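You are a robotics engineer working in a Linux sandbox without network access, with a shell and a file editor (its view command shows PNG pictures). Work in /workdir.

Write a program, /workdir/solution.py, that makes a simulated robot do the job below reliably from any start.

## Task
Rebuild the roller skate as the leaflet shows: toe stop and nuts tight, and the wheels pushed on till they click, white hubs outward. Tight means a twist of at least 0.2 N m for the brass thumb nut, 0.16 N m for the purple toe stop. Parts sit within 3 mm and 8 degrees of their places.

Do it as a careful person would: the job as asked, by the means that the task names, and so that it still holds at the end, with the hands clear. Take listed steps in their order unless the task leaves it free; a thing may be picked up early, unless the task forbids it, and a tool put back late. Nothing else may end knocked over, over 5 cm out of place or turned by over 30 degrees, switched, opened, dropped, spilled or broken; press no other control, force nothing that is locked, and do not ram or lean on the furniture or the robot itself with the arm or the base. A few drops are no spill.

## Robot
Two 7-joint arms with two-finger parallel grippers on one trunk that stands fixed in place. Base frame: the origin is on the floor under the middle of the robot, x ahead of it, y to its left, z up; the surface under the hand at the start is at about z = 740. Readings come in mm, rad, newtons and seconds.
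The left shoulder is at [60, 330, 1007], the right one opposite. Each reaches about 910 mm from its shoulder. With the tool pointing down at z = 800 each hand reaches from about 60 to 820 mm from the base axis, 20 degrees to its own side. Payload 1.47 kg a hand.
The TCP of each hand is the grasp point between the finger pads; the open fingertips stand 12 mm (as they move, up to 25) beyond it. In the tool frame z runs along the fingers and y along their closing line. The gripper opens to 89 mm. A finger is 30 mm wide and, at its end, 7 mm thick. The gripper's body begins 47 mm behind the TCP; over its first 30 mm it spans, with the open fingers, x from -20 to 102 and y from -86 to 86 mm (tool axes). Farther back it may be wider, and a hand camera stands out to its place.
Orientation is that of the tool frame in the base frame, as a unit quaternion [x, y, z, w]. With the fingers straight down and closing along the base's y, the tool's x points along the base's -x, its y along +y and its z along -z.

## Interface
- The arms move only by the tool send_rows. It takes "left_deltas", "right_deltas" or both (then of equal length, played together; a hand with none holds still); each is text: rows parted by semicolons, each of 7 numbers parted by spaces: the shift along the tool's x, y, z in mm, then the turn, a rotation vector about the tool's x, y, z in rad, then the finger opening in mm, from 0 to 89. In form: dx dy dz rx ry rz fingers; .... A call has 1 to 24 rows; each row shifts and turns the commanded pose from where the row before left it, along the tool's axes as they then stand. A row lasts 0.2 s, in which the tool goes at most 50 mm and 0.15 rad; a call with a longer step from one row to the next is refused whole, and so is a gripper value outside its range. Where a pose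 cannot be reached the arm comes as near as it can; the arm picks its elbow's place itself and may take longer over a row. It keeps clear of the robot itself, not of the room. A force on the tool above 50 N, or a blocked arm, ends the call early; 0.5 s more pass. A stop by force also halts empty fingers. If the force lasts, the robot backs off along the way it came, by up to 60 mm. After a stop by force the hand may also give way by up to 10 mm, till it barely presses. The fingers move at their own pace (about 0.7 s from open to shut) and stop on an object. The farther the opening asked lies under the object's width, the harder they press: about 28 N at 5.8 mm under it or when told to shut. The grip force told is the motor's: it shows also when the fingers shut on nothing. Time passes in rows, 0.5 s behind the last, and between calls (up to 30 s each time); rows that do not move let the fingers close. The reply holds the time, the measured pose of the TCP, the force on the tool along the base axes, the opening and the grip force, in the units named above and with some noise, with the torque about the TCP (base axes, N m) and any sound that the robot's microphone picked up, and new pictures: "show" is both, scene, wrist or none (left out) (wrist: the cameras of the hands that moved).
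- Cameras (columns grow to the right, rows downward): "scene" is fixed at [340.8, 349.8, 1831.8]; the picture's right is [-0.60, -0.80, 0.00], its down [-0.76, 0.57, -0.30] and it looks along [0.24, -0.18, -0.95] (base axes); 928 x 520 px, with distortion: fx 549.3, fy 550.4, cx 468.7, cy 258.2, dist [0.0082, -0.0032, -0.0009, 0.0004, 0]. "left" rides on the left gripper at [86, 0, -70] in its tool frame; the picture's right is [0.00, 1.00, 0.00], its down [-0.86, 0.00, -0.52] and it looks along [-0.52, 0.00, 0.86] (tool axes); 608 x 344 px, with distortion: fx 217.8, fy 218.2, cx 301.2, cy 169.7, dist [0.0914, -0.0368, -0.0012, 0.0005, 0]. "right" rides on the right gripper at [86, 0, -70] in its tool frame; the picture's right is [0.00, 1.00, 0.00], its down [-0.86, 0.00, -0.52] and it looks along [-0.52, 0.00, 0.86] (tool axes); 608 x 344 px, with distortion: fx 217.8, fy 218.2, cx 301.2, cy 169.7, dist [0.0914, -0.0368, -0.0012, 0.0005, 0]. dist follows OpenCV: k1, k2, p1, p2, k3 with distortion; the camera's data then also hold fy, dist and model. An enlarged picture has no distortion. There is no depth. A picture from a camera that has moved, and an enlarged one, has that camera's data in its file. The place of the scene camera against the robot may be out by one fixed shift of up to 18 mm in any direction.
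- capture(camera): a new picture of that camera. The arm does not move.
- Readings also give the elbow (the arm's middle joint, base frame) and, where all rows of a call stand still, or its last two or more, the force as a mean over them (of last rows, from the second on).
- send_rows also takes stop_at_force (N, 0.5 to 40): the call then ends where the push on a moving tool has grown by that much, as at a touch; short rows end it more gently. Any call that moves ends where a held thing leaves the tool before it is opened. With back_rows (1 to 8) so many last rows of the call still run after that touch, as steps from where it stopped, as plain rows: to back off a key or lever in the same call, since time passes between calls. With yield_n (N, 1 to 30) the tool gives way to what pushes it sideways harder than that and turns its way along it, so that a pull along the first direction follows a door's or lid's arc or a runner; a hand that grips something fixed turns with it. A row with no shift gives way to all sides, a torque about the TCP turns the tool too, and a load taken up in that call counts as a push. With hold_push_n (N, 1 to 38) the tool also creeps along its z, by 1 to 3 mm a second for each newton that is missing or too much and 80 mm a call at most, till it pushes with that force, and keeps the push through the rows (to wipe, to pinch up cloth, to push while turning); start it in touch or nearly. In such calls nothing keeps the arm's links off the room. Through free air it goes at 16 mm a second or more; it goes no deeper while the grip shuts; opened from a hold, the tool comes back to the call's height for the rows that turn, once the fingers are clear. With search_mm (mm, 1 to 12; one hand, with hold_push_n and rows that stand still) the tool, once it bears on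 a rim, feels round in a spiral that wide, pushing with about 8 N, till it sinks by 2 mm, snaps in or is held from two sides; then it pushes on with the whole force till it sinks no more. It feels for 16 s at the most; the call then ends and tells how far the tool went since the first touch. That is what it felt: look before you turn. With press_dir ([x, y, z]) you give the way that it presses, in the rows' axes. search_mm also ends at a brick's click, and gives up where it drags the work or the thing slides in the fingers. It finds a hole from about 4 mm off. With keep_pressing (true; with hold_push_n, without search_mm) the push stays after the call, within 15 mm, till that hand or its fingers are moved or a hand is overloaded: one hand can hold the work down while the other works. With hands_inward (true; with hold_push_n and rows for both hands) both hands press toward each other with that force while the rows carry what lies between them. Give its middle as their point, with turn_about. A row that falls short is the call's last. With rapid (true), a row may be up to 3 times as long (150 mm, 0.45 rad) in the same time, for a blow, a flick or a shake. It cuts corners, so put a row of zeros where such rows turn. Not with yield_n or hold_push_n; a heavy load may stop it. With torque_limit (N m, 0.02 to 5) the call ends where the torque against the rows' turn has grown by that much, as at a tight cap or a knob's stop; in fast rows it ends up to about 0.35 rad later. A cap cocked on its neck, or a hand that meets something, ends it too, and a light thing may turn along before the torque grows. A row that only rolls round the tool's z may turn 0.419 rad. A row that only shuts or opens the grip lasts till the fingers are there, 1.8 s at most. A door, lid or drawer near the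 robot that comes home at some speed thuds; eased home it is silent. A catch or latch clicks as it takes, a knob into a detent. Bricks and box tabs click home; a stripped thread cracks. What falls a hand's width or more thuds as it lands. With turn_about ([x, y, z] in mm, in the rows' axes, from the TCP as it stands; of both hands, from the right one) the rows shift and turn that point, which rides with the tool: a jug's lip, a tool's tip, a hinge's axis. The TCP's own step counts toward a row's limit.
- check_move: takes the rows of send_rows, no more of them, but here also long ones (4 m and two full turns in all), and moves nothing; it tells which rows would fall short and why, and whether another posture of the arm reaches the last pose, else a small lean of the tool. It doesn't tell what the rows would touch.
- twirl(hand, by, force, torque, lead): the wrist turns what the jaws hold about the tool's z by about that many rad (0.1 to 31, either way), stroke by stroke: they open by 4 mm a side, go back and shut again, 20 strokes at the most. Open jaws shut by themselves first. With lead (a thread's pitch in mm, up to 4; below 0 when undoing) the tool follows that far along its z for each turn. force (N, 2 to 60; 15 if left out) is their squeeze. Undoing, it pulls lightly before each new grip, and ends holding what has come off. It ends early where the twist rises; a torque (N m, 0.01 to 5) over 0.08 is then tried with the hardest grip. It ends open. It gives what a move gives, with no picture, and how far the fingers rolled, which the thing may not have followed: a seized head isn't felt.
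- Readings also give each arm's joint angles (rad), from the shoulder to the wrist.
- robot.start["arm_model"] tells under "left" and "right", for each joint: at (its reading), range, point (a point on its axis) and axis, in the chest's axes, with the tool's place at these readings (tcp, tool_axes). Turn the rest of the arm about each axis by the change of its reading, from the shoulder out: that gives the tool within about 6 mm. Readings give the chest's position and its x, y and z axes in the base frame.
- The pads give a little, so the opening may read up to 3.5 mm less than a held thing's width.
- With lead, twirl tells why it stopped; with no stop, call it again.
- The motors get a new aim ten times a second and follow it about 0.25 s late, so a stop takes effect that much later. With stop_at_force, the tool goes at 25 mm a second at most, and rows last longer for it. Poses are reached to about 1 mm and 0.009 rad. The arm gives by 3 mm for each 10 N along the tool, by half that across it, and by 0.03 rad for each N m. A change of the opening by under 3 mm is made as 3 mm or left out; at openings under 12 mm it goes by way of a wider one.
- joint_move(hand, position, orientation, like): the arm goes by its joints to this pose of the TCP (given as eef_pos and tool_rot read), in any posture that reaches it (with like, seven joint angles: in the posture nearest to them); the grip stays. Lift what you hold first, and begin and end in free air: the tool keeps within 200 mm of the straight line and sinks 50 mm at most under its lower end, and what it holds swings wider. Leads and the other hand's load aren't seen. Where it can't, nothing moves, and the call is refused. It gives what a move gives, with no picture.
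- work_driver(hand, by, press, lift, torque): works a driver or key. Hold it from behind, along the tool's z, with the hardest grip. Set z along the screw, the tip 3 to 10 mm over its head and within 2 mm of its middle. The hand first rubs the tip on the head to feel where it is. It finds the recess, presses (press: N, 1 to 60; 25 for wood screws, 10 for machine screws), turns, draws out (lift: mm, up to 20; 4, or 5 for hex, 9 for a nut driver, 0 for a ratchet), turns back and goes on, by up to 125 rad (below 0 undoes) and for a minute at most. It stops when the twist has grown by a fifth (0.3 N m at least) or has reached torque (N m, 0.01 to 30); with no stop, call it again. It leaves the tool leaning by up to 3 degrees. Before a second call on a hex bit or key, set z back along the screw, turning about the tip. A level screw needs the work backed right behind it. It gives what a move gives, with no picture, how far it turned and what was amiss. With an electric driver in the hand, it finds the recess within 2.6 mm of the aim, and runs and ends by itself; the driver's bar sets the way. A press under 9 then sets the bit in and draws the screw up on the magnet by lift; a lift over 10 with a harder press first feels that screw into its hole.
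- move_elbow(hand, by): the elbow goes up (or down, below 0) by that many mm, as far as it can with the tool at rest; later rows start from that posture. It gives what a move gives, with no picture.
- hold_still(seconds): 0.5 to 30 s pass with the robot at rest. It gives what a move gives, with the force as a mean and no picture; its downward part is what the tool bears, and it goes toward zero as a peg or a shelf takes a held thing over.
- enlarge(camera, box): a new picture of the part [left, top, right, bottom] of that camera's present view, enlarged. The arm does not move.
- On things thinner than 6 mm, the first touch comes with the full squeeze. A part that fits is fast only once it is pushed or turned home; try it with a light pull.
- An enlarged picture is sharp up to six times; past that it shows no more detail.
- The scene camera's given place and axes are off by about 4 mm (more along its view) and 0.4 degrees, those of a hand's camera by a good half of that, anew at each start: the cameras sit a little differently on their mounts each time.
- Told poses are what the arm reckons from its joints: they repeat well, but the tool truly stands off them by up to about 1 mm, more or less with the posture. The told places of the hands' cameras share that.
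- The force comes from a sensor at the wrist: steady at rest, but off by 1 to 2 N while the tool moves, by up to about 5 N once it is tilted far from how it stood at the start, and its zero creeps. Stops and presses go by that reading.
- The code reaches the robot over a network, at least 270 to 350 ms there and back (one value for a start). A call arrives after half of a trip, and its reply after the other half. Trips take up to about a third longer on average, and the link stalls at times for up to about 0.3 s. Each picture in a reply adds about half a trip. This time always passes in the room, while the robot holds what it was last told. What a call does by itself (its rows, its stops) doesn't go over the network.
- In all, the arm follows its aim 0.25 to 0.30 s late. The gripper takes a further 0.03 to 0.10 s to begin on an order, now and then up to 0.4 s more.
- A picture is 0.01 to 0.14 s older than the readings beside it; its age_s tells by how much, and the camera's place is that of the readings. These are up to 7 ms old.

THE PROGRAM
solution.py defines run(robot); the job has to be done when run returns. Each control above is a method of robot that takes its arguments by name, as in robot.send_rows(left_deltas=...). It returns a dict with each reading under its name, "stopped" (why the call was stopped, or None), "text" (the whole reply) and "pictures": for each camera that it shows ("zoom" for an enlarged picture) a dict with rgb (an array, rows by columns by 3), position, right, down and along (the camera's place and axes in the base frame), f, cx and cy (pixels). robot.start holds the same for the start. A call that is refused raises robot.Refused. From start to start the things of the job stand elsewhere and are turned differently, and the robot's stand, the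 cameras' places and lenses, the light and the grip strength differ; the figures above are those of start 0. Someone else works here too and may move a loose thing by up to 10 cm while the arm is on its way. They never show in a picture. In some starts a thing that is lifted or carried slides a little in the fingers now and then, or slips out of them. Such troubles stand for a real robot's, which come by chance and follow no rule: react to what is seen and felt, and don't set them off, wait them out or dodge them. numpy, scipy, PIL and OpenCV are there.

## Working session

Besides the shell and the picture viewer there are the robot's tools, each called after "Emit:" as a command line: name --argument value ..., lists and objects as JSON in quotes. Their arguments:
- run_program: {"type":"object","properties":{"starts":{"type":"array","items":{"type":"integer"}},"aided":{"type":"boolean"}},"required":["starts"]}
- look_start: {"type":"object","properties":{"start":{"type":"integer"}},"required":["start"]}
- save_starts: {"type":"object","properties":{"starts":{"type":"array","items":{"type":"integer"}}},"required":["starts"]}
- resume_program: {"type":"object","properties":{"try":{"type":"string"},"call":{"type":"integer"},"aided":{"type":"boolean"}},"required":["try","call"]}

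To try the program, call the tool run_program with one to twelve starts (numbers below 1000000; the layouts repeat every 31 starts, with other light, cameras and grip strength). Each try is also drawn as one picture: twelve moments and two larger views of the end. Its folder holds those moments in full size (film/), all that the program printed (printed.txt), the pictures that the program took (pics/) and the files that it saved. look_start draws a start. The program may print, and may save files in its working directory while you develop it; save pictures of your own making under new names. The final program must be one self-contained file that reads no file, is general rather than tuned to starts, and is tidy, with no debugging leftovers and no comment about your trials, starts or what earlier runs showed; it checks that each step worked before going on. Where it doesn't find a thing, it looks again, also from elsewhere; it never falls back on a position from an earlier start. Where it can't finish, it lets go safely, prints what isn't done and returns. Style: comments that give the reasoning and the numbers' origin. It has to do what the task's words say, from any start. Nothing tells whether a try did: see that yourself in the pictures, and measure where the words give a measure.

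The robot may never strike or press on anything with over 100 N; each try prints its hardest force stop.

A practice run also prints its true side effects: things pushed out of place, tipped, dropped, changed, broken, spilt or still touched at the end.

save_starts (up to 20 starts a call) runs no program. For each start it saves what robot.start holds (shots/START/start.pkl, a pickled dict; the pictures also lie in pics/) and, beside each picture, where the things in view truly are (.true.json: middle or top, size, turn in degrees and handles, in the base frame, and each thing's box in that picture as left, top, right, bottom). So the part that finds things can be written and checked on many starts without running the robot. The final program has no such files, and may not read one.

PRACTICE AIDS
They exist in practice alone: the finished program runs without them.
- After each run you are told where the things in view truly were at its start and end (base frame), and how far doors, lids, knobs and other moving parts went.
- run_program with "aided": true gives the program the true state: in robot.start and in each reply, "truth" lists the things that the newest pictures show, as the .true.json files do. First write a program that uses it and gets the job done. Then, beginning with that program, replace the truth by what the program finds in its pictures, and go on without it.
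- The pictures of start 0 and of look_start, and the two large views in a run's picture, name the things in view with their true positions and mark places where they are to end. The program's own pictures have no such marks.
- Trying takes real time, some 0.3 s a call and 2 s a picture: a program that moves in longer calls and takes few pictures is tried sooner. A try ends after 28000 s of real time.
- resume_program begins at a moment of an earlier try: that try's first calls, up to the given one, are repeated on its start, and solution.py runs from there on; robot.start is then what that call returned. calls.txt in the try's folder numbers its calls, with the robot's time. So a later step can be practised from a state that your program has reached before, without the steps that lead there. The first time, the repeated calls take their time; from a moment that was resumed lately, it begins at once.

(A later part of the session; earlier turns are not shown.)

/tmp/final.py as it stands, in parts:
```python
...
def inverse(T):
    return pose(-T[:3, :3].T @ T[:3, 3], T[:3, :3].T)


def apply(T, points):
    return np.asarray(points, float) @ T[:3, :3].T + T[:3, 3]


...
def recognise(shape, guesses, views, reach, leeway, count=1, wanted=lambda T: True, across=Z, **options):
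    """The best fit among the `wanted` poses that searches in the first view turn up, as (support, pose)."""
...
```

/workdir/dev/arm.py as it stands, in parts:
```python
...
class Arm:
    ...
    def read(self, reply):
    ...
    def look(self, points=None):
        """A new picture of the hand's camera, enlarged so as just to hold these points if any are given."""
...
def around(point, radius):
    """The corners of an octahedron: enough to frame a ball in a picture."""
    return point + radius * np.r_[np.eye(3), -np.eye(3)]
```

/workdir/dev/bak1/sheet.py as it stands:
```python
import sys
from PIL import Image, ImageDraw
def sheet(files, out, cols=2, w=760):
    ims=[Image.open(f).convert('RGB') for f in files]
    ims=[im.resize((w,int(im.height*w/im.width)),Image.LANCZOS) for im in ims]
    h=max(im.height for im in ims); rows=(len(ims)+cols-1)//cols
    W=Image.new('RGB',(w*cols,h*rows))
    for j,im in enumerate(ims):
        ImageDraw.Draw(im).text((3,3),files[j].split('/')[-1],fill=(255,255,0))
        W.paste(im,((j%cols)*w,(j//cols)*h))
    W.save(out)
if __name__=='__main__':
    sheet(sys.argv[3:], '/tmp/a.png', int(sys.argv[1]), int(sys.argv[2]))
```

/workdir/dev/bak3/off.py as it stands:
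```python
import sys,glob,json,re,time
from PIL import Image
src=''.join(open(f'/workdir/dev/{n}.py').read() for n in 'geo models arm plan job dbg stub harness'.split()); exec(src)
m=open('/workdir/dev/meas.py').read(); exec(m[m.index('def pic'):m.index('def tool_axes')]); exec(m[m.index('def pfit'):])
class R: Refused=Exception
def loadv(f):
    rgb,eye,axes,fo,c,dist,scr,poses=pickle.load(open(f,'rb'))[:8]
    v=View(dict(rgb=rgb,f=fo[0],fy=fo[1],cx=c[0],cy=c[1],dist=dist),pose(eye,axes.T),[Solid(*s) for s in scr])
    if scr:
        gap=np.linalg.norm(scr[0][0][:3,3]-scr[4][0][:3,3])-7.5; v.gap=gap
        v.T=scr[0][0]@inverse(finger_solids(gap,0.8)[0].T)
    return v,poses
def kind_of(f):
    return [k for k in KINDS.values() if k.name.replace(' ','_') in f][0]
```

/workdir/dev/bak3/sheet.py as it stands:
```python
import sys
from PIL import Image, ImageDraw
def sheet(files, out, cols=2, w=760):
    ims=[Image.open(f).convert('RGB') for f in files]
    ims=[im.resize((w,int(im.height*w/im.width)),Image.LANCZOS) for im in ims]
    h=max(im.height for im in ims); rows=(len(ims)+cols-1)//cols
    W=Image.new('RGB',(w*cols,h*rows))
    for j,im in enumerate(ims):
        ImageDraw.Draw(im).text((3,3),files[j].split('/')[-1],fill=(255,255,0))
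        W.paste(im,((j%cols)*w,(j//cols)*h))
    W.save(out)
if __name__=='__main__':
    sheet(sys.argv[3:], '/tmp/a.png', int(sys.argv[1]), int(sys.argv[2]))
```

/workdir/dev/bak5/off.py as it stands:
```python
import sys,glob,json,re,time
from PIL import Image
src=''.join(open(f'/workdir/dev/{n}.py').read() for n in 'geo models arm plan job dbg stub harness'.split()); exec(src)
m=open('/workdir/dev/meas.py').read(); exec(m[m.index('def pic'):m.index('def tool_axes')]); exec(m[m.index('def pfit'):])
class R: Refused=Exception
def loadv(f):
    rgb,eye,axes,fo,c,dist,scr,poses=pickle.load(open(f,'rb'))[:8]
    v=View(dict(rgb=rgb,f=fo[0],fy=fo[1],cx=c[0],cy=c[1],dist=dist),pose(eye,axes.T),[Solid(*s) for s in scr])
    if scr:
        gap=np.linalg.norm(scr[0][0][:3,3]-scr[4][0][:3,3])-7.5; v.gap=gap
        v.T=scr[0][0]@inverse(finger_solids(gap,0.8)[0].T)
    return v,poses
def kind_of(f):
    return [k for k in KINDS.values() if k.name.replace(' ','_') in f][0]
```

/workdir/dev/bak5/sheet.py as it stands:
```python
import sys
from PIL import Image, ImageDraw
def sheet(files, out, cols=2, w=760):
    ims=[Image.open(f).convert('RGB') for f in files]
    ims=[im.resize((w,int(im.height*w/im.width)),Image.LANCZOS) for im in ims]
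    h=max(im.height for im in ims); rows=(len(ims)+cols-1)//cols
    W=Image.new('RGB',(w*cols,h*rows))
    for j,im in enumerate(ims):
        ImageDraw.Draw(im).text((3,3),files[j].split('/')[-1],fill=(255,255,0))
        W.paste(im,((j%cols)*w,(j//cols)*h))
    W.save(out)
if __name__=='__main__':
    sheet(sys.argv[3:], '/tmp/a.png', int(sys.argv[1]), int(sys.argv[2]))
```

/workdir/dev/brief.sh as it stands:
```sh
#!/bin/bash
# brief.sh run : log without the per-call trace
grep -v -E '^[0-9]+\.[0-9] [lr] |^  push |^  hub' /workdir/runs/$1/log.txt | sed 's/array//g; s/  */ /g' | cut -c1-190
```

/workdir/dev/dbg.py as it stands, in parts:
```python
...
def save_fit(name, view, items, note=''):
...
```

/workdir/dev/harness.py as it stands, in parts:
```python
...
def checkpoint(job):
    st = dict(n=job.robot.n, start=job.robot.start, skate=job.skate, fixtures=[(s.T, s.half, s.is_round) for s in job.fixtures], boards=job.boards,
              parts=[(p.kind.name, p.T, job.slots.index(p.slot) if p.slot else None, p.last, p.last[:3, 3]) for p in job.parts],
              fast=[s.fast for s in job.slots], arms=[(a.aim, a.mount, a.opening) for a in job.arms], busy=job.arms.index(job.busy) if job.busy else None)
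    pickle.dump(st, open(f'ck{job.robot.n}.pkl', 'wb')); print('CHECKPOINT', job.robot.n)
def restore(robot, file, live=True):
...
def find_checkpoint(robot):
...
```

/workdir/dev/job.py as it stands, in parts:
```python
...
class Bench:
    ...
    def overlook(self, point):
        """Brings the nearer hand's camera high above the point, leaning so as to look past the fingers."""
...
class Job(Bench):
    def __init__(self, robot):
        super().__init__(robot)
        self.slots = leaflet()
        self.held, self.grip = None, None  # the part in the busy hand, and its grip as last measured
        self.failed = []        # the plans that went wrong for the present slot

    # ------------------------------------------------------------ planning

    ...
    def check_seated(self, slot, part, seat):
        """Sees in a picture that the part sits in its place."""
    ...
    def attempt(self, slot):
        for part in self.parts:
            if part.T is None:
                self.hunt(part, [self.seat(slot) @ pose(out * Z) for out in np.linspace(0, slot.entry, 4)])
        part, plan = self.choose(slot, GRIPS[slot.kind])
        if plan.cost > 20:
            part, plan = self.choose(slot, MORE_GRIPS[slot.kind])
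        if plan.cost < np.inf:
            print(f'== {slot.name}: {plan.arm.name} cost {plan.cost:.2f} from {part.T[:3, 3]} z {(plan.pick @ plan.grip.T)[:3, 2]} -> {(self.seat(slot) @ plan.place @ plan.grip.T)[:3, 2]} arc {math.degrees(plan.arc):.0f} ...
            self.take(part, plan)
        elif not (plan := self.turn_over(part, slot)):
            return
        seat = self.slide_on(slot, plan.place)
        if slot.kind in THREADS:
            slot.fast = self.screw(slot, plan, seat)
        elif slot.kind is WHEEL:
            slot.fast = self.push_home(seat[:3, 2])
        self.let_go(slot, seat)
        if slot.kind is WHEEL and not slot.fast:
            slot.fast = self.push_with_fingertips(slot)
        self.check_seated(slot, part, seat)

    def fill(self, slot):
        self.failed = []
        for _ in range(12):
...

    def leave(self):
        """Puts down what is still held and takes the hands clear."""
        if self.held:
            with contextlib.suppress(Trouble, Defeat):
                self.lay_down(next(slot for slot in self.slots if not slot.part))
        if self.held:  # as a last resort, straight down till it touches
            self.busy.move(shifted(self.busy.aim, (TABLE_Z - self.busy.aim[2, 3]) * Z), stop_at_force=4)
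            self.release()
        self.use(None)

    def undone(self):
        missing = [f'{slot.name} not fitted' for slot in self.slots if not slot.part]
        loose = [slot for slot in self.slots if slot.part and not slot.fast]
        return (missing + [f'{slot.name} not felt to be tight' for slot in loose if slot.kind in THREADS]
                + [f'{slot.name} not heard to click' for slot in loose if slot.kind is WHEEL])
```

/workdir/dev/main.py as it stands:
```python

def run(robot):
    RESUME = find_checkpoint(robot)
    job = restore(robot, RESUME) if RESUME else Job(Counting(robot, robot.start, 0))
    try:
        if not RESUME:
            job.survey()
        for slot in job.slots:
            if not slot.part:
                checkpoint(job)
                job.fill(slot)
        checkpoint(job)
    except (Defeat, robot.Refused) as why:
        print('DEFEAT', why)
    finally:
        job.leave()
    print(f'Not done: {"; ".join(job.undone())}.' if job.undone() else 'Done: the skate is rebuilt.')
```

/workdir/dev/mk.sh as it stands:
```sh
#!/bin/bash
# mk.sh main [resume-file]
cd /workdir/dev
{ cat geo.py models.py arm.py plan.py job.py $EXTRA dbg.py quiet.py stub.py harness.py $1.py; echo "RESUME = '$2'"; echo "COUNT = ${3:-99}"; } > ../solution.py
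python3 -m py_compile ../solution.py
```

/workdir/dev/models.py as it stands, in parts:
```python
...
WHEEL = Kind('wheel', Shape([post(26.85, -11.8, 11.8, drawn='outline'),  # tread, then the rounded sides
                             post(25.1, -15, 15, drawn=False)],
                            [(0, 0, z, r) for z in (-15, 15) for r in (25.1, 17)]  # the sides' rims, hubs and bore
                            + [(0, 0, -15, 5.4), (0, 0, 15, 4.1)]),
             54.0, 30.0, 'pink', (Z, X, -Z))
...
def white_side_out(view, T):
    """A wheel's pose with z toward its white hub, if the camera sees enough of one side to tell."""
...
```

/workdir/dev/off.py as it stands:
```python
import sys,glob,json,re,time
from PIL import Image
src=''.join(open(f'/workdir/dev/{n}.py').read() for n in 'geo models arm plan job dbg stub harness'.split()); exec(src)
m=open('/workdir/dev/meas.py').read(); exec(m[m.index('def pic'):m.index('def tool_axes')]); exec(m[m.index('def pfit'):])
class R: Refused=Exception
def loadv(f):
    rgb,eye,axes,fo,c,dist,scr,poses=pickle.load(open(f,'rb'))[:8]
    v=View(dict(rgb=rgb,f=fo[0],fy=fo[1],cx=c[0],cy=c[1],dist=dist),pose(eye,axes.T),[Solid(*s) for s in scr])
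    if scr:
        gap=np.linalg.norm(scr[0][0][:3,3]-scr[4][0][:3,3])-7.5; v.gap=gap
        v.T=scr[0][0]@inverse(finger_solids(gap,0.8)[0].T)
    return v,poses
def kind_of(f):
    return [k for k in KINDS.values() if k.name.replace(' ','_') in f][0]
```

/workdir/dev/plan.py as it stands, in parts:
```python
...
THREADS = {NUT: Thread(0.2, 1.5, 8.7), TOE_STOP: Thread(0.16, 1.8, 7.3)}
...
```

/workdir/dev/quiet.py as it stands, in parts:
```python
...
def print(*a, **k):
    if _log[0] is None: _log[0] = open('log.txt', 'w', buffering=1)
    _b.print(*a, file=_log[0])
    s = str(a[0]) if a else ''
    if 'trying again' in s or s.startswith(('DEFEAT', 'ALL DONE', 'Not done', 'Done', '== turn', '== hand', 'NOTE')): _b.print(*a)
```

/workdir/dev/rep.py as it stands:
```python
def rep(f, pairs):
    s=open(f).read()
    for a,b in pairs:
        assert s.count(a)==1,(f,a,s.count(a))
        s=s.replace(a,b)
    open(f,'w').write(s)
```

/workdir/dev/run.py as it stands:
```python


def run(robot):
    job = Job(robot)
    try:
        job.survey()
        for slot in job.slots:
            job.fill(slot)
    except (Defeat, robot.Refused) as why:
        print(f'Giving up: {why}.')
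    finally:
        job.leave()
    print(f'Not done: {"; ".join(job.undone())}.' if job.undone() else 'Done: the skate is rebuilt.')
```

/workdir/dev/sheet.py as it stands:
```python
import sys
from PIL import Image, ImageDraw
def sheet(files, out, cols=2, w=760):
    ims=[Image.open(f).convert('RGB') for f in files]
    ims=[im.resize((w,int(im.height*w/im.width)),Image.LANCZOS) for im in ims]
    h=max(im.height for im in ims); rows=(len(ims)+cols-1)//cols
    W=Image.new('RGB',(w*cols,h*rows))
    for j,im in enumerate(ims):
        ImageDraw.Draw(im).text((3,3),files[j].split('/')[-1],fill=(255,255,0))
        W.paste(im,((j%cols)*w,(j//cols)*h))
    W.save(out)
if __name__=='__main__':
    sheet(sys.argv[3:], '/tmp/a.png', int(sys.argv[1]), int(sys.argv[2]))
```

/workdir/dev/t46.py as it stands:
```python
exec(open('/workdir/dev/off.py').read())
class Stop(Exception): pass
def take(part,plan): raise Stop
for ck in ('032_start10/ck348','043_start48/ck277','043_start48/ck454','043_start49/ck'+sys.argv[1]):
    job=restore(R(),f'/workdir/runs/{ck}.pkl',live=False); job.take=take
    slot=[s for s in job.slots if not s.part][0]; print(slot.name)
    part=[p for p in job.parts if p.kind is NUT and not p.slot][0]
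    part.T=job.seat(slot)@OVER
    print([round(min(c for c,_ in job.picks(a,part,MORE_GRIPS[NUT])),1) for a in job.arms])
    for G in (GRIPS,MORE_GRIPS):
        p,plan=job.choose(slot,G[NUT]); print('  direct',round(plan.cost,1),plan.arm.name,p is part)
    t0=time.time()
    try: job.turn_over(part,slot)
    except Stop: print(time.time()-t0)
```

```bash
cd /workdir/dev; python3 t46.py 498; ./brief.sh 043_start13 | sed -n '/== rear left wheel/,$p' | cut -c1-170; grep -h "  push" ../runs/043*/log.txt | awk '{print $2,$3}' | tr '\n' ';' | cut -c1-1500
```

```text
rear brass thumb nut
[np.float64(3.9), np.float64(4.5)]
  direct inf left True
  direct inf left True
== turn over brass thumb nut: left cost 14.16 w 26.0 z [ 0.32 -0.12 -0.94] [ 657.54   30.23 1017.57] 
8.56008768081665
rear brass thumb nut
[np.float64(3.8), np.float64(4.2)]
  direct inf left True
  direct inf left True
== turn over brass thumb nut: left cost 14.20 w 26.0 z [ 0.32 -0.12 -0.94] [ 657.56   29.1  1017.3 ] 
8.584388732910156
front brass thumb nut
[np.float64(3.6), np.float64(3.8)]
  direct inf left True
  direct inf left True
== turn over brass thumb nut: left cost 8.13 w 26.0 z [ 0.16  0.06 -0.98] [ 657.56   29.1  1024.33] fit
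13.578206062316895
front brass thumb nut
[np.float64(3.7), np.float64(4.2)]
  direct inf left True
  direct inf left True
== turn over brass thumb nut: left cost 8.23 w 26.0 z [ 0.16  0.06 -0.98] [ 661.09   30.85 1024.61] fit
12.628952741622925
== rear left wheel: left cost 3.55 from [597.15 337.81 780.71] z [ 0.15 -0.24 -0.96] -> [ 0.48 -0.23 -0.85] arc 0
 pick wheel 0.66 (([597.07, 336.41, 778.18]), ([-0.07, -1.4 , -2.54]), ([-0. , 0. , 0.02]))
rear left wheel: the wheel slipped out of the fingers; trying again
 wide wheel [597.31 335.27 755. ] [[601.0, 333.0, 765.0], [605.0, 375.0, 765.0], [570.0, 357.0, 765.0]]
 stray 0.74 [596.16 353.18 770.68] [ 0. 0.02 -1. ]
 two looks 0.71 [596.08 353.1 770.7 ] [-0. 0. -1.] leaning 0.72 [596.04 353.05 770.72] [-0.01 0.01 -1. ]
 air 5.6
 room -1.0 True
== rear left wheel: left cost 3.61 from [591.27 270.06 780.71] z [ 0.17 -0.02 -0.98] -> [ 0.49 -0.01 -0.87] arc 0
 pick wheel 0.67 (([591.45, 268.65, 778.72]), ([ 0.18, -1.42, -1.99]), ([ 0. , -0. , 0.16]))
 held 0.6 [-0.13 -0.01 0.05] [-0.03 0.13 0. ] slid 0.77 [-1.66 -0.23 1.87] [ 0.07 -0.11 -0.01]
 host 0.59 [-0.51 0.8 -1.28] pin 0.26 [-0.09 0.01 0.24]
 pressed 11.8 [-0.4 -0.03 11.8 ]
 felt 1.73 [-1.15 0.11 1.72]
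 seated 0.64 [ 0.3 0.12 -0.65] [0.6 0.85 0. ]
CHECKPOINT 635
== rear right wheel: right cost 4.55 from [644.06 -18.1 780.81] z [ 0.12 0.43 -0.89] -> [ 0.79 0.41 -0.46] arc 0
 pick wheel 0.68 (([644.05, -18.93, 778.02]), ([-0. , -0.84, -2.79]), ([0. , 0. , 0.09]))
 held 0.47 [0.18 0.19 1.68] [-0.01 -0.17 -0. ] slid 0.8 [-3.59 0.13 2.76] [-0.05 -3.55 0.02]
 host 0.72 [-0.27 0.63 -0.87] pin 0.29 [ 0.04 -0. 0.07]
 pressed 1.31 [-1.73 0.15 1.41]
 seated 0.63 [-4.64 -1.36 -0.53] [ 0.99 -1.87 0. ]
CHECKPOINT 664
== front right wheel: right cost 3.47 from [649.95 -85.84 780.81] z [ 0.17 0.02 -0.98] -> [ 0.49 -0. -0.87] arc 0
 pick wheel 0.77 (([650.33, -86.62, 778.63]), ([ 0.38, -0.78, -2.18]), ([ 0. , 0. , -0.04]))
front right wheel: the wheel slipped out of the fingers; trying again
 wide wheel [650.13 -86.23 755. ] [[645.0, -70.0, 765.0], [652.0, -25.0, 765.0], [680.0, -52.0, 765.0], [617.0, -42.0, 765.0]]
 stray 0.77 [650.99 -50.82 773. ] [-0. -0. 1.]
 two looks 0.61 [650.73 -50.97 770.28] [-0. -0. 1.] leaning 0.62 [650.6 -50.98 770.49] [-0.01 -0.01 1. ]
 air 5.2
 room -1.5 True
== front right wheel: left cost 5.30 from [596.08 353.1 770.7 ] z [ 0.86 -0. -0.5 ] -> [ 0.28 -0.5 -0.82] arc 0
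 pick wheel 0.69 (([596.32, 353.61, 771.26]), ([0.24, 0.51, 0.56]), ([ 0., 0., -0.]))
 held 0.72 [0.58 0.62 0.29] [-0. 0.03 0. ] slid 0.74 [0.69 0.72 0.09] [-0.37 0.45 0.02]
 host 0.58 [-0.9 -0.97 -1.46] pin 0.26 [-0.31 0.01 -0.06]
 pressed -0.64 [ 0.44 -0.28 -0.08]
 seated 0.79 [ 0.38 0.32 -2.36] [-0.29 0.97 0. ]
CHECKPOINT 703
== front left wheel: left cost 5.51 from [650.73 -50.97 770.28] z [ 0.6 0.22 -0.77] -> [ 0.31 -0.77 -0.56] arc 0
 pick wheel 0.68 (([652.05, -50.2 , 771.44]), ([1.32, 0.78, 1.16]), ([ 0., -0., -0.]))
 held 0.65 [-0.59 -0.14 0.22] [ 0.02 0.01 -0. ] slid 0.67 [-0.37 -0.03 0.67] [ 0.6 -0.9 -0.02]
 host 0.47 [ 0.97 1. -1.29] pin 0.32 [ 0.38 -0.01 -0.06]
 pressed 12.59 [-0.05 0.2 12.59]
 felt 0.56 [-1.14 1.12 0.56]
 seated 0.34 [-1.53 2.06 7.21] [-0.98 1.76 0. ]
CHECKPOINT 728
Done: the skate is rebuilt.
0.0 2.1;0.01 4.8;0.1 8.7;0.2 11.8;0.3 15.4;0.51 18.7;0.61 22.1;0.91 25.6;1.61 28.1;0.0 0.7;0.11 4.8;0.31 8.7;0.41 12.3;1.51 14.9;1.92 19.8;2.52 22.6;4.12 25.1;0.0 -0.1;0.36 4.4;0.56 9.3;0.66 14.5;1.87 17.5;0.0 2.9;0.11 6.7;0.21 10.0;0.41 13.2;0.51 17.2;0.72 19.5;1.12 23.0;2.03 26.9;0.0 1.0;2.8 1.5;2.9 5.3;3.1 9.0;3.2 11.9;3.4 15.5;3.6 19.3;3.8 20.0;4.5 23.3;0.0 2.3;0.3 7.4;0.4 9.8;0.6 15.1;0.8 19.9;0.9 19.4;1.8 24.4;0.0 1.0;0.7 7.3;0.81 11.4;1.01 16.1;1.21 16.2;1.41 20.6;2.11 26.1;0.0 2.5;0.41 7.0;0.51 12.2;0.61 15.4;0.81 19.8;0.71 22.6;2.01 28.1;0.0 1.5;0.18 4.9;0.27 7.9;0.37 11.5;0.67 14.9;1.48 18.1;0.0 3.0;0.03 7.3;0.13 11.3;0.83 14.0;1.85 17.6;2.16 23.6;2.85 22.3;0.0 2.4;0.1 6.6;0.1 11.8;0.2 12.6;0.3 18.3;0.4 19.2;0.8 22.5;1.1 27.0;1.6 30.9;0.0 1.3;0.2 3.8;0.4 9.1;0.8 12.7;1.2 15.9;1.99 20.5;
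```

```bash
cd /workdir/runs; python3 ../dev/sheet.py 4 380 043_start13/f*seated*wheel* 043_start48/f*seated*wheel* 043_start49/f*seated*wheel*
```

```text
(no output)
```

View /tmp/a.png

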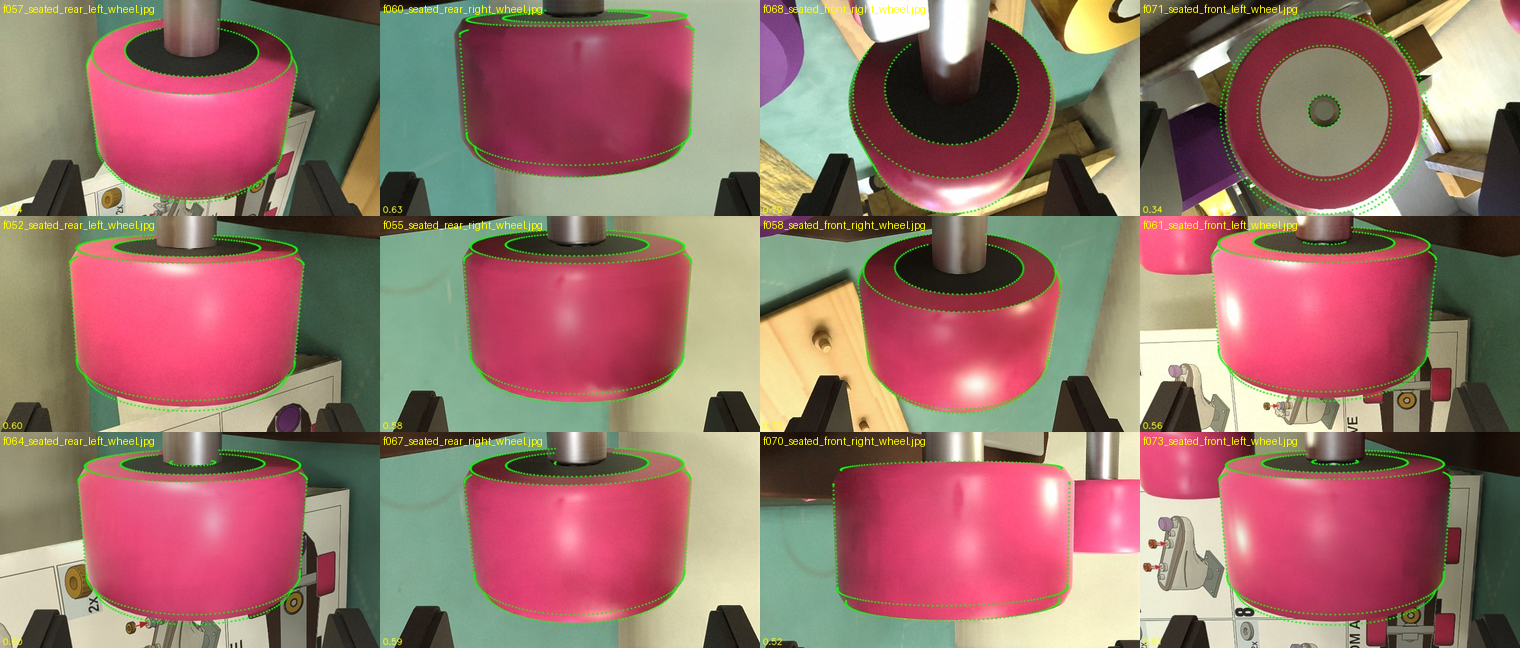

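```bash
cd /workdir/dev; python3 - <<'E'
exec(open('rep.py').read())
rep('job.py',[
("""        self.failed = []        # the plans that went wrong for the present slot
""","""        self.failed = []        # the plans that went wrong for the present slot
        self.flaws = []         # what is amiss with parts that are fitted
"""),
("""    def leave(self):
""","""    def inspect(self):
        \"\"\"A last look from either side: the wheels must still be there, and show their white hubs.\"\"\"
        for side in (1, -1):
            arm = self.overlook(apply(self.skate, (0, side * 220, 0)))
            view = arm.look(around(apply(self.skate, (0, side * 50, 40)), 110))
            for slot in self.slots:
                if slot.kind is WHEEL and side * slot.part.T[:3, 2] @ self.skate[:3, 1] > 0:
                    score, T = recognise(WHEEL.shape, [slot.part.T], [view], 6, (2, 2, 2, 0.03, 0.03, 0.03))
                    print('  inspect', slot.name, round(score, 2), (inverse(slot.part.T) @ T)[:3, 3]); save_fit('inspect', view, [(WHEEL.shape, T)], f'{score:.2f}')  #D
                    if score < 0.28 or white_side_out(view, T) is not T:
                        self.flaws.append(f'{slot.name} not seen with its white hub outward')

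    def leave(self):
"""),
("""        missing = [f'{slot.name} not fitted' for slot in self.slots if not slot.part]
        loose = [slot for slot in self.slots if slot.part and not slot.fast]
        return (missing + [f'{slot.name} not felt to be tight' for slot in loose if slot.kind in THREADS]
                + [f'{slot.name} not heard to click' for slot in loose if slot.kind is WHEEL])
""","""        return self.flaws + [f'{slot.name} not fitted' for slot in self.slots if not slot.part]
"""),
("""        self.check_seated(slot, part, seat)
""","""        self.check_seated(slot, part, seat)
        if not slot.fast and slot.kind in (*THREADS, WHEEL):
            self.flaws.append(f'{slot.name} not {"heard to click" if slot.kind is WHEEL else "felt to be tight"}')
"""),
])
rep('run.py',[("""            job.fill(slot)
""","""            job.fill(slot)
        job.inspect()
""")])
rep('main.py',[("""        checkpoint(job)
    except""","""        checkpoint(job)
        job.inspect()
    except""")])
E
cat > e19.py <<'E'

def run(robot):
    """every wheel is pushed home by the fingertips"""
    job = restore(robot, find_checkpoint(robot))
    _push = Job.push_home
    def push(self, out):
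        if self.held: return False
        return _push(self, out)
    Job.push_home = push
    try:
        for slot in [s for s in job.slots if not s.part]:
            job.fill(slot)
        job.inspect()
    except Defeat as why:
        print('DEFEAT', why)
    job.leave()
    print('NOTE', job.undone())
E
./mk.sh e19 ""
```

```text
(no output)
```

Emit:
resume_program --try "043_start48" --call 677

```text
start 48: the program ran to its end; ended at 1642 s after 141 calls; force stops 0; side effects: none; picture: runs/046_start48/film.png
truly, at the start (base frame, mm): steel washer middle [664.0, 295.0, 760.0], turned -90.0 degrees; orange cushion middle [665.0, 350.0, 756.0], turned -90.0 degrees; blue cushion middle [665.0, 405.0, 755.0], turned -90.0 degrees; steel washer middle [665.0, 460.0, 760.0], turned -90.0 degrees; skate truck middle [561.0, 474.0, 773.0], turned 0.0 degrees; steel washer middle [647.0, -60.0, 760.0], turned -78.0 degrees; orange cushion middle [658.0, -113.0, 756.0], turned -78.0 degrees; blue cushion middle [669.0, -167.0, 755.0], turned -78.0 degrees; steel washer middle [680.0, -221.0, 760.0], turned -78.0 degrees; skate truck middle [580.0, -255.0, 773.0], turned 12.0 degrees; pink wheel middle [559.0, 293.0, 780.0], turned -68.0 degrees; pink wheel middle [560.0, 361.0, 780.0], turned -68.0 degrees; brass thumb nut middle [665.0, 518.0, 755.0], turned -90.0 degrees; pink wheel middle [543.0, -78.0, 780.0], turned -149.0 degrees; pink wheel middle [557.0, -144.0, 780.0], turned -149.0 degrees; brass thumb nut middle [691.0, -278.0, 755.0], turned -78.0 degrees
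truly, at the end (base frame, mm): steel washer middle [760.0, 109.0, 912.0], turned -164.0 degrees; orange cushion middle [760.0, 110.0, 921.0], turned -56.0 degrees; blue cushion middle [760.0, 110.0, 938.0], turned -34.0 degrees; steel washer middle [760.0, 110.0, 946.0], turned -51.0 degrees; skate truck middle [663.0, 109.0, 926.0], turned 180.0 degrees; steel washer middle [676.0, 110.0, 946.0], turned -33.0 degrees; orange cushion middle [675.0, 110.0, 921.0], turned -40.0 degrees; blue cushion middle [677.0, 110.0, 938.0], turned -12.0 degrees; steel washer middle [676.0, 110.0, 912.0], turned 6.0 degrees; skate truck middle [773.0, 111.0, 926.0], turned 0.0 degrees; pink wheel middle [652.0, 161.0, 942.0], turned 180.0 degrees; pink wheel middle [784.0, 162.0, 942.0], turned 180.0 degrees; brass thumb nut middle [760.0, 110.0, 954.0], turned 11.0 degrees; pink wheel middle [652.0, 58.0, 942.0], turned 0.0 degrees; pink wheel middle [784.0, 59.0, 942.0], turned 0.0 degrees; brass thumb nut middle [676.0, 110.0, 954.0], turned 53.0 degrees
NOTE resuming (np.float64(1.413458651611836), '/workdir/runs/043_start48/ck677.pkl')
NOTE []
```

```bash
cd /workdir/dev; grep -v -E '^[0-9]+\.[0-9] [lr] ' ../runs/046_start48/log.txt | grep -E "==|push|inspect|hub|seated" | cut -c1-110 | head -70; cd ../runs/046_start48; python3 ../../dev/sheet.py 2 600 f*inspect*
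```

```text
== rear left wheel: left cost 3.53 from [559.92 359.31 780.78] z [ 0.17 -0.23 -0.96] -> [ 0.49 -0.23 -0.84] ar
  push 0.0 3.1 [ 1.87 -0.01 -1.21]
  push 0.19 6.4 [-0.86  0.01  0.28]
  push 0.49 9.3 [-0.98  0.01 -0.12]
  push 0.69 12.7 [-0.61  0.    0.47]
  push 0.89 16.0 [-0.74  0.01 -0.04]
  push 1.19 19.0 [-1.47  0.01  0.05]
  push 1.29 21.7 [-1.3   0.01  0.94]
  push 2.3 25.3 [-2.53  0.02  1.23]
  seated 0.59 [-0.5  -0.47  0.42] [ 0.16 -0.03  0.  ]
== rear right wheel: right cost 4.11 from [ 557.42 -145.3   780.79] z [ 0.12  0.25 -0.96] -> [ 0.63  0.22 -0.7
  push 0.0 1.8 [-0.38  0.    0.1 ]
  push 1.6 4.4 [-1.26  0.01  0.01]
  push 2.1 7.7 [-1.43  0.01  0.22]
  push 2.41 11.9 [-2.39  0.02 -0.27]
  push 2.41 15.9 [-4.16  0.04  0.24]
  push 2.41 17.7 [-2.84  0.02  0.55]
  push 2.51 21.1 [-2.01  0.02  0.76]
  push 3.4 23.0 [-3.29  0.03  0.56]
  seated 0.55 [-0.49 -0.55 -1.56] [0.26 0.01 0.  ]
== front right wheel: right cost 3.48 from [544.02 -78.63 780.79] z [ 0.17  0.03 -0.98] -> [ 0.5   0.01 -0.87]
  push 0.0 1.3 [ 0.4   0.   -0.29]
  push 1.3 4.9 [-0.11 -0.01  0.65]
  push 1.7 8.5 [-0.32 -0.01  1.39]
  push 2.0 12.0 [ 0.58 -0.01  0.72]
  push 2.0 16.6 [-4.33 -0.02  0.77]
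  push 2.2 17.4 [-1.13 -0.    0.07]
  push 2.51 20.7 [-1.94 -0.01  0.31]
  push 3.21 25.3 [-4.85 -0.02  0.75]
  seated 0.42 [2.11 0.61 0.21] [ 1.19  0.2  -0.  ]
== front left wheel: left cost 3.15 from [559.59 291.31 780.78] z [ 0.17 -0.23 -0.96] -> [ 0.84 -0.22 -0.49] a
  push 0.0 2.0 [ 1.5   0.01 -1.02]
  push 0.1 5.4 [-0.59 -0.01  0.55]
  push 0.3 9.5 [-1.48 -0.    0.1 ]
  push 0.5 14.0 [-1.97 -0.01  0.56]
  push 0.7 16.7 [-0.87 -0.    0.23]
  push 1.0 21.1 [-1.36 -0.01  0.59]
  push 1.3 24.6 [-2.05 -0.01  0.95]
  push 2.29 27.1 [-2.15 -0.02  1.73]
  seated 0.53 [-1.94  0.57 -1.01] [-0.02 -0.97  0.  ]
  inspect rear left wheel 0.73 [-0.01  0.85  2.07]
  hub 1.0 0.59 [147. 135.  98.] [139.  46.  53.]
  inspect front left wheel 0.76 [-1.58  2.07 -0.97]
  hub 1.0 0.59 [164. 152. 113.] [157.  48.  58.]
  inspect rear right wheel 0.74 [-0.75 -1.16 -0.64]
  hub 1.0 0.57 [254. 246. 203.] [237.  76. 110.]
  inspect front right wheel 0.77 [-1.88 -2.7   2.73]
  hub 1.0 0.57 [185. 177. 139.] [184.  57.  75.]
```

View /tmp/a.png

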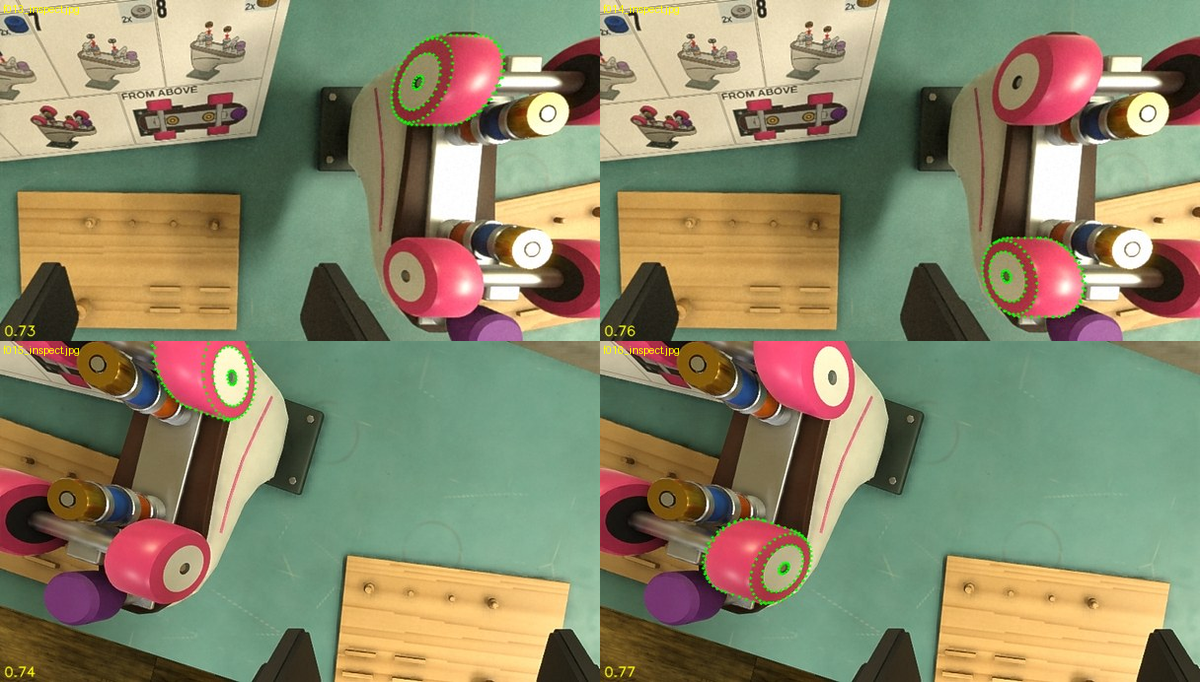

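```bash
cd /workdir/dev; sed -i 's/arm = self.overlook(apply(self.skate, (0, side \* 220, 0)))/arm = self.overlook(apply(self.skate, (20, side * 200, 0)))/' job.py; ./mk.sh main ""
```

```text
(no output)
```

Emit:
run_program --starts '[50,32,35,38,40,43]'

```text
start 50: the program ran to its end; ended at 1414 s after 628 calls; force stops 0; side effects: none; picture: runs/047_start50/film.png
truly, at the start (base frame, mm): steel washer middle [660.0, -270.0, 760.0], turned -135.0 degrees; orange cushion middle [700.0, -231.0, 756.0], turned -135.0 degrees; blue cushion middle [739.0, -192.0, 755.0], turned -135.0 degrees; steel washer middle [778.0, -154.0, 760.0], turned -135.0 degrees; skate truck middle [714.0, -71.0, 773.0], turned -45.0 degrees; steel washer middle [399.0, -513.0, 760.0], turned -116.0 degrees; orange cushion middle [375.0, -563.0, 756.0], turned -116.0 degrees; blue cushion middle [352.0, -612.0, 755.0], turned -116.0 degrees; steel washer middle [328.0, -662.0, 760.0], turned -116.0 degrees; skate truck middle [229.0, -629.0, 773.0], turned -26.0 degrees; pink wheel middle [584.0, -197.0, 780.0], turned -113.0 degrees; pink wheel middle [633.0, -149.0, 780.0], turned -113.0 degrees; brass thumb nut middle [819.0, -113.0, 755.0], turned -135.0 degrees; pink wheel middle [306.0, -465.0, 780.0], turned 174.0 degrees; pink wheel middle [276.0, -527.0, 780.0], turned 174.0 degrees; brass thumb nut middle [303.0, -714.0, 755.0], turned -116.0 degrees
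truly, at the end (base frame, mm): steel washer middle [615.0, -459.0, 946.0], turned -127.0 degrees; orange cushion middle [615.0, -460.0, 921.0], turned 173.0 degrees; blue cushion middle [616.0, -459.0, 938.0], turned -136.0 degrees; steel washer middle [615.0, -459.0, 912.0], turned 157.0 degrees; skate truck middle [625.0, -468.0, 926.0], turned -45.0 degrees; steel washer middle [556.0, -401.0, 946.0], turned -101.0 degrees; orange cushion middle [555.0, -400.0, 921.0], turned -104.0 degrees; blue cushion middle [555.0, -400.0, 938.0], turned -58.0 degrees; steel washer middle [556.0, -400.0, 912.0], turned 142.0 degrees; skate truck middle [546.0, -392.0, 926.0], turned 135.0 degrees; pink wheel middle [670.0, -440.0, 942.0], turned 135.0 degrees; pink wheel middle [502.0, -420.0, 942.0], turned 135.0 degrees; brass thumb nut middle [615.0, -459.0, 954.0], turned -105.0 degrees; pink wheel middle [575.0, -347.0, 942.0], turned -45.0 degrees; pink wheel middle [596.0, -512.0, 942.0], turned -45.0 degrees; brass thumb nut middle [556.0, -400.0, 954.0], turned 42.0 degrees
rear brass thumb nut: the fingers closed to 0.0 mm on the brass thumb nut; trying again
front left wheel: the wheel slipped out of the fingers; trying again
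Done: the skate is rebuilt.

start 32: the program ran to its end; ended at 1453 s after 725 calls; force stops 0; side effects: none; picture: runs/047_start32/film.png
truly, at the start (base frame, mm): steel washer middle [651.0, 203.0, 760.0], turned -107.0 degrees; orange cushion middle [668.0, 255.0, 756.0], turned -107.0 degrees; blue cushion middle [684.0, 308.0, 755.0], turned -107.0 degrees; steel washer middle [701.0, 360.0, 760.0], turned -107.0 degrees; skate truck middle [605.0, 404.0, 773.0], turned -17.0 degrees; steel washer middle [709.0, -66.0, 760.0], turned -96.0 degrees; orange cushion middle [703.0, -121.0, 756.0], turned -96.0 degrees; blue cushion middle [698.0, -176.0, 755.0], turned -96.0 degrees; steel washer middle [692.0, -230.0, 760.0], turned -96.0 degrees; skate truck middle [588.0, -233.0, 773.0], turned -6.0 degrees; pink wheel middle [550.0, 232.0, 780.0], turned -85.0 degrees; pink wheel middle [570.0, 297.0, 780.0], turned -85.0 degrees; brass thumb nut middle [718.0, 416.0, 755.0], turned -107.0 degrees; pink wheel middle [605.0, -53.0, 780.0], turned -118.0 degrees; pink wheel middle [598.0, -120.0, 780.0], turned -118.0 degrees; brass thumb nut middle [687.0, -288.0, 755.0], turned -96.0 degrees
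truly, at the end (base frame, mm): steel washer middle [760.0, 111.0, 946.0], turned 8.0 degrees; orange cushion middle [760.0, 111.0, 921.0], turned -69.0 degrees; blue cushion middle [760.0, 111.0, 938.0], turned -50.0 degrees; steel washer middle [760.0, 111.0, 912.0], turned -69.0 degrees; skate truck middle [663.0, 109.0, 926.0], turned 180.0 degrees; steel washer middle [675.0, 109.0, 912.0], turned -108.0 degrees; orange cushion middle [675.0, 110.0, 921.0], turned -20.0 degrees; blue cushion middle [675.0, 110.0, 938.0], turned -100.0 degrees; steel washer middle [676.0, 109.0, 946.0], turned -131.0 degrees; skate truck middle [773.0, 111.0, 926.0], turned 0.0 degrees; pink wheel middle [652.0, 161.0, 942.0], turned 180.0 degrees; pink wheel middle [784.0, 162.0, 942.0], turned -180.0 degrees; brass thumb nut middle [760.0, 110.0, 954.0], turned -39.0 degrees; pink wheel middle [785.0, 59.0, 942.0], turned 0.0 degrees; pink wheel middle [652.0, 58.0, 942.0], turned 0.0 degrees; brass thumb nut middle [676.0, 110.0, 954.0], turned 46.0 degrees
rear brass thumb nut: the fingers closed to 0.0 mm on the brass thumb nut; trying again
Done: the skate is rebuilt.

start 35: the program ran to its end; ended at 1436 s after 709 calls; force stops 0; side effects: none; picture: runs/047_start35/film.png
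truly, at the start (base frame, mm): steel washer middle [710.0, 253.0, 760.0], turned -77.0 degrees; orange cushion middle [698.0, 307.0, 756.0], turned -77.0 degrees; blue cushion middle [686.0, 360.0, 755.0], turned -77.0 degrees; steel washer middle [674.0, 414.0, 760.0], turned -77.0 degrees; skate truck middle [569.0, 404.0, 773.0], turned 13.0 degrees; steel washer middle [694.0, -95.0, 760.0], turned -92.0 degrees; orange cushion middle [692.0, -150.0, 756.0], turned -92.0 degrees; blue cushion middle [691.0, -205.0, 755.0], turned -92.0 degrees; steel washer middle [690.0, -260.0, 760.0], turned -92.0 degrees; skate truck middle [585.0, -270.0, 773.0], turned -2.0 degrees; pink wheel middle [609.0, 227.0, 780.0], turned -55.0 degrees; pink wheel middle [594.0, 293.0, 780.0], turned -55.0 degrees; brass thumb nut middle [661.0, 471.0, 755.0], turned -77.0 degrees; pink wheel middle [589.0, -89.0, 780.0], turned -114.0 degrees; pink wheel middle [587.0, -157.0, 780.0], turned -114.0 degrees; brass thumb nut middle [688.0, -318.0, 755.0], turned -92.0 degrees
truly, at the end (base frame, mm): steel washer middle [761.0, 110.0, 912.0], turned -54.0 degrees; orange cushion middle [761.0, 110.0, 921.0], turned -151.0 degrees; blue cushion middle [760.0, 110.0, 938.0], turned -11.0 degrees; steel washer middle [760.0, 110.0, 946.0], turned -32.0 degrees; skate truck middle [773.0, 111.0, 926.0], turned 0.0 degrees; steel washer middle [676.0, 110.0, 946.0], turned -53.0 degrees; orange cushion middle [676.0, 110.0, 921.0], turned 4.0 degrees; blue cushion middle [676.0, 110.0, 938.0], turned -28.0 degrees; steel washer middle [676.0, 111.0, 912.0], turned 3.0 degrees; skate truck middle [663.0, 110.0, 926.0], turned -178.0 degrees; pink wheel middle [784.0, 162.0, 942.0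], turned 180.0 degrees; pink wheel middle [651.0, 161.0, 942.0], turned -178.0 degrees; brass thumb nut middle [760.0, 110.0, 954.0], turned 24.0 degrees; pink wheel middle [654.0, 58.0, 942.0], turned 2.0 degrees; pink wheel middle [783.0, 59.0, 942.0], turned 0.0 degrees; brass thumb nut middle [676.0, 110.0, 954.0], turned -63.0 degrees
Done: the skate is rebuilt.

start 38: the program ran to its end; ended at 1569 s after 758 calls; force stops 0; side effects: none; picture: runs/047_start38/film.png
truly, at the start (base frame, mm): steel washer middle [715.0, 357.0, 760.0], turned -88.0 degrees; orange cushion middle [713.0, 412.0, 756.0], turned -88.0 degrees; blue cushion middle [711.0, 467.0, 755.0], turned -88.0 degrees; steel washer middle [709.0, 522.0, 760.0], turned -88.0 degrees; skate truck middle [605.0, 531.0, 773.0], turned 2.0 degrees; steel washer middle [660.0, -81.0, 760.0], turned -71.0 degrees; orange cushion middle [678.0, -133.0, 756.0], turned -71.0 degrees; blue cushion middle [696.0, -185.0, 755.0], turned -71.0 degrees; steel washer middle [714.0, -236.0, 760.0], turned -71.0 degrees; skate truck middle [620.0, -283.0, 773.0], turned 19.0 degrees; pink wheel middle [610.0, 350.0, 780.0], turned -65.0 degrees; pink wheel middle [608.0, 418.0, 780.0], turned -66.0 degrees; brass thumb nut middle [707.0, 580.0, 755.0], turned -88.0 degrees; pink wheel middle [560.0, -112.0, 780.0], turned -94.0 degrees; pink wheel middle [582.0, -176.0, 780.0], turned -94.0 degrees; brass thumb nut middle [733.0, -291.0, 755.0], turned -71.0 degrees
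truly, at the end (base frame, mm): steel washer middle [759.0, 110.0, 946.0], turned -61.0 degrees; orange cushion middle [676.0, 109.0, 921.0], turned -163.0 degrees; blue cushion middle [760.0, 110.0, 938.0], turned -28.0 degrees; steel washer middle [760.0, 110.0, 912.0], turned -69.0 degrees; skate truck middle [773.0, 110.0, 926.0], turned 1.0 degrees; steel washer middle [676.0, 110.0, 946.0], turned -30.0 degrees; orange cushion middle [760.0, 111.0, 921.0], turned 11.0 degrees; blue cushion middle [676.0, 109.0, 938.0], turned -20.0 degrees; steel washer middle [677.0, 110.0, 912.0], turned 21.0 degrees; skate truck middle [663.0, 109.0, 926.0], turned 180.0 degrees; pink wheel middle [652.0, 161.0, 942.0], turned 180.0 degrees; pink wheel middle [783.0, 162.0, 942.0], turned -179.0 degrees; brass thumb nut middle [760.0, 110.0, 954.0], turned -19.0 degrees; pink wheel middle [652.0, 58.0, 942.0], turned 0.0 degrees; pink wheel middle [785.0, 59.0, 942.0], turned 1.0 degrees; brass thumb nut middle [676.0, 110.0, 954.0], turned 68.0 degrees
rear orange cushion: the orange cushion slipped out of the fingers; trying again
== turn over orange cushion: left cost 23.29 w 12.0 z [ 0.12 -0.13 -0.98]  
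rear brass thumb nut: the fingers closed to 0.0 mm on the brass thumb nut; trying again
Done: the skate is rebuilt.

start 40: the program ran to its end; ended at 1510 s after 761 calls; force stops 0; side effects: none; picture: runs/047_start40/film.png
truly, at the start (base frame, mm): steel washer middle [661.0, 350.0, 760.0], turned -82.0 degrees; orange cushion middle [653.0, 404.0, 756.0], turned -82.0 degrees; blue cushion middle [646.0, 459.0, 755.0], turned -82.0 degrees; steel washer middle [638.0, 513.0, 760.0], turned -82.0 degrees; skate truck middle [533.0, 512.0, 773.0], turned 8.0 degrees; steel washer middle [746.0, -113.0, 760.0], turned -101.0 degrees; orange cushion middle [735.0, -167.0, 756.0], turned -101.0 degrees; blue cushion middle [725.0, -221.0, 755.0], turned -101.0 degrees; steel washer middle [714.0, -275.0, 760.0], turned -101.0 degrees; skate truck middle [610.0, -268.0, 773.0], turned -11.0 degrees; pink wheel middle [557.0, 332.0, 780.0], turned -59.0 degrees; pink wheel middle [548.0, 400.0, 780.0], turned -59.0 degrees; brass thumb nut middle [630.0, 571.0, 755.0], turned -82.0 degrees; pink wheel middle [643.0, -90.0, 780.0], turned -124.0 degrees; pink wheel middle [630.0, -157.0, 780.0], turned -124.0 degrees; brass thumb nut middle [703.0, -332.0, 755.0], turned -101.0 degrees
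truly, at the end (base frame, mm): steel washer middle [760.0, 111.0, 912.0], turned -53.0 degrees; orange cushion middle [760.0, 110.0, 921.0], turned -55.0 degrees; blue cushion middle [676.0, 110.0, 938.0], turned -77.0 degrees; steel washer middle [760.0, 110.0, 946.0], turned -45.0 degrees; skate truck middle [663.0, 110.0, 926.0], turned -178.0 degrees; steel washer middle [676.0, 110.0, 946.0], turned -130.0 degrees; orange cushion middle [675.0, 109.0, 921.0], turned -30.0 degrees; blue cushion middle [760.0, 111.0, 938.0], turned -158.0 degrees; steel washer middle [676.0, 109.0, 912.0], turned -9.0 degrees; skate truck middle [773.0, 111.0, 926.0], turned -1.0 degrees; pink wheel middle [651.0, 161.0, 942.0], turned -178.0 degrees; pink wheel middle [785.0, 162.0, 942.0], turned 179.0 degrees; brass thumb nut middle [760.0, 110.0, 954.0], turned 13.0 degrees; pink wheel middle [783.0, 59.0, 942.0], turned -1.0 degrees; pink wheel middle [654.0, 58.0, 942.0], turned 2.0 degrees; brass thumb nut middle [676.0, 110.0, 954.0], turned -67.0 degrees
rear blue cushion: the blue cushion slipped out of the fingers; trying again
Done: the skate is rebuilt.

start 43: the program ran to its end; ended at 604 s after 272 calls; force stops 0; side effects: none; picture: runs/047_start43/film.png
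truly, at the start (base frame, mm): steel washer middle [643.0, 185.0, 760.0], turned -100.0 degrees; orange cushion middle [652.0, 240.0, 756.0], turned -100.0 degrees; blue cushion middle [662.0, 294.0, 755.0], turned -100.0 degrees; steel washer middle [671.0, 348.0, 760.0], turned -100.0 degrees; skate truck middle [571.0, 379.0, 773.0], turned -10.0 degrees; steel washer middle [797.0, -55.0, 760.0], turned -93.0 degrees; orange cushion middle [793.0, -109.0, 756.0], turned -93.0 degrees; blue cushion middle [790.0, -164.0, 755.0], turned -93.0 degrees; steel washer middle [787.0, -219.0, 760.0], turned -93.0 degrees; skate truck middle [683.0, -226.0, 773.0], turned -3.0 degrees; pink wheel middle [539.0, 200.0, 780.0], turned -30.0 degrees; pink wheel middle [550.0, 267.0, 780.0], turned -30.0 degrees; brass thumb nut middle [681.0, 405.0, 755.0], turned -100.0 degrees; pink wheel middle [692.0, -46.0, 780.0], turned -116.0 degrees; pink wheel middle [688.0, -113.0, 780.0], turned -116.0 degrees; brass thumb nut middle [784.0, -277.0, 755.0], turned -93.0 degrees
truly, at the end (base frame, mm): steel washer middle [660.0, 162.0, 752.0], turned 137.0 degrees; orange cushion middle [760.0, 109.0, 921.0], turned -58.0 degrees; steel washer middle [759.0, 110.0, 912.0], turned -69.0 degrees; skate truck middle [663.0, 111.0, 926.0], turned -179.0 degrees; steel washer middle [759.0, 110.0, 946.0], turned -118.0 degrees; orange cushion middle [676.0, 111.0, 921.0], turned -79.0 degrees; blue cushion middle [676.0, 111.0, 938.0], turned -138.0 degrees; steel washer middle [676.0, 110.0, 912.0], turned -31.0 degrees; skate truck middle [772.0, 110.0, 926.0], turned 0.0 degrees; pink wheel middle [538.0, 201.0, 780.0], turned -10.0 degrees; pink wheel middle [550.0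, 268.0, 780.0], turned 170.0 degrees; brass thumb nut middle [681.0, 405.0, 755.0], turned -100.0 degrees; pink wheel middle [692.0, -46.0, 780.0], turned -175.0 degrees; pink wheel middle [688.0, -113.0, 780.0], turned -141.0 degrees; brass thumb nut middle [784.0, -277.0, 755.0], turned -93.0 degrees; purple toe stop middle [607.0, 110.0, 932.0], turned -85.0 degrees
upper front steel washer: the steel washer slipped out of the fingers; trying again
DEFEAT a steel washer lies where the fingers cannot get at it
Not done: upper front steel washer not fitted; rear brass thumb nut not fitted; front brass thumb nut not fitted; rear left wheel not fitted; rear right wheel not fitted; front right wheel not fitted; front left wheel not fitted.
```

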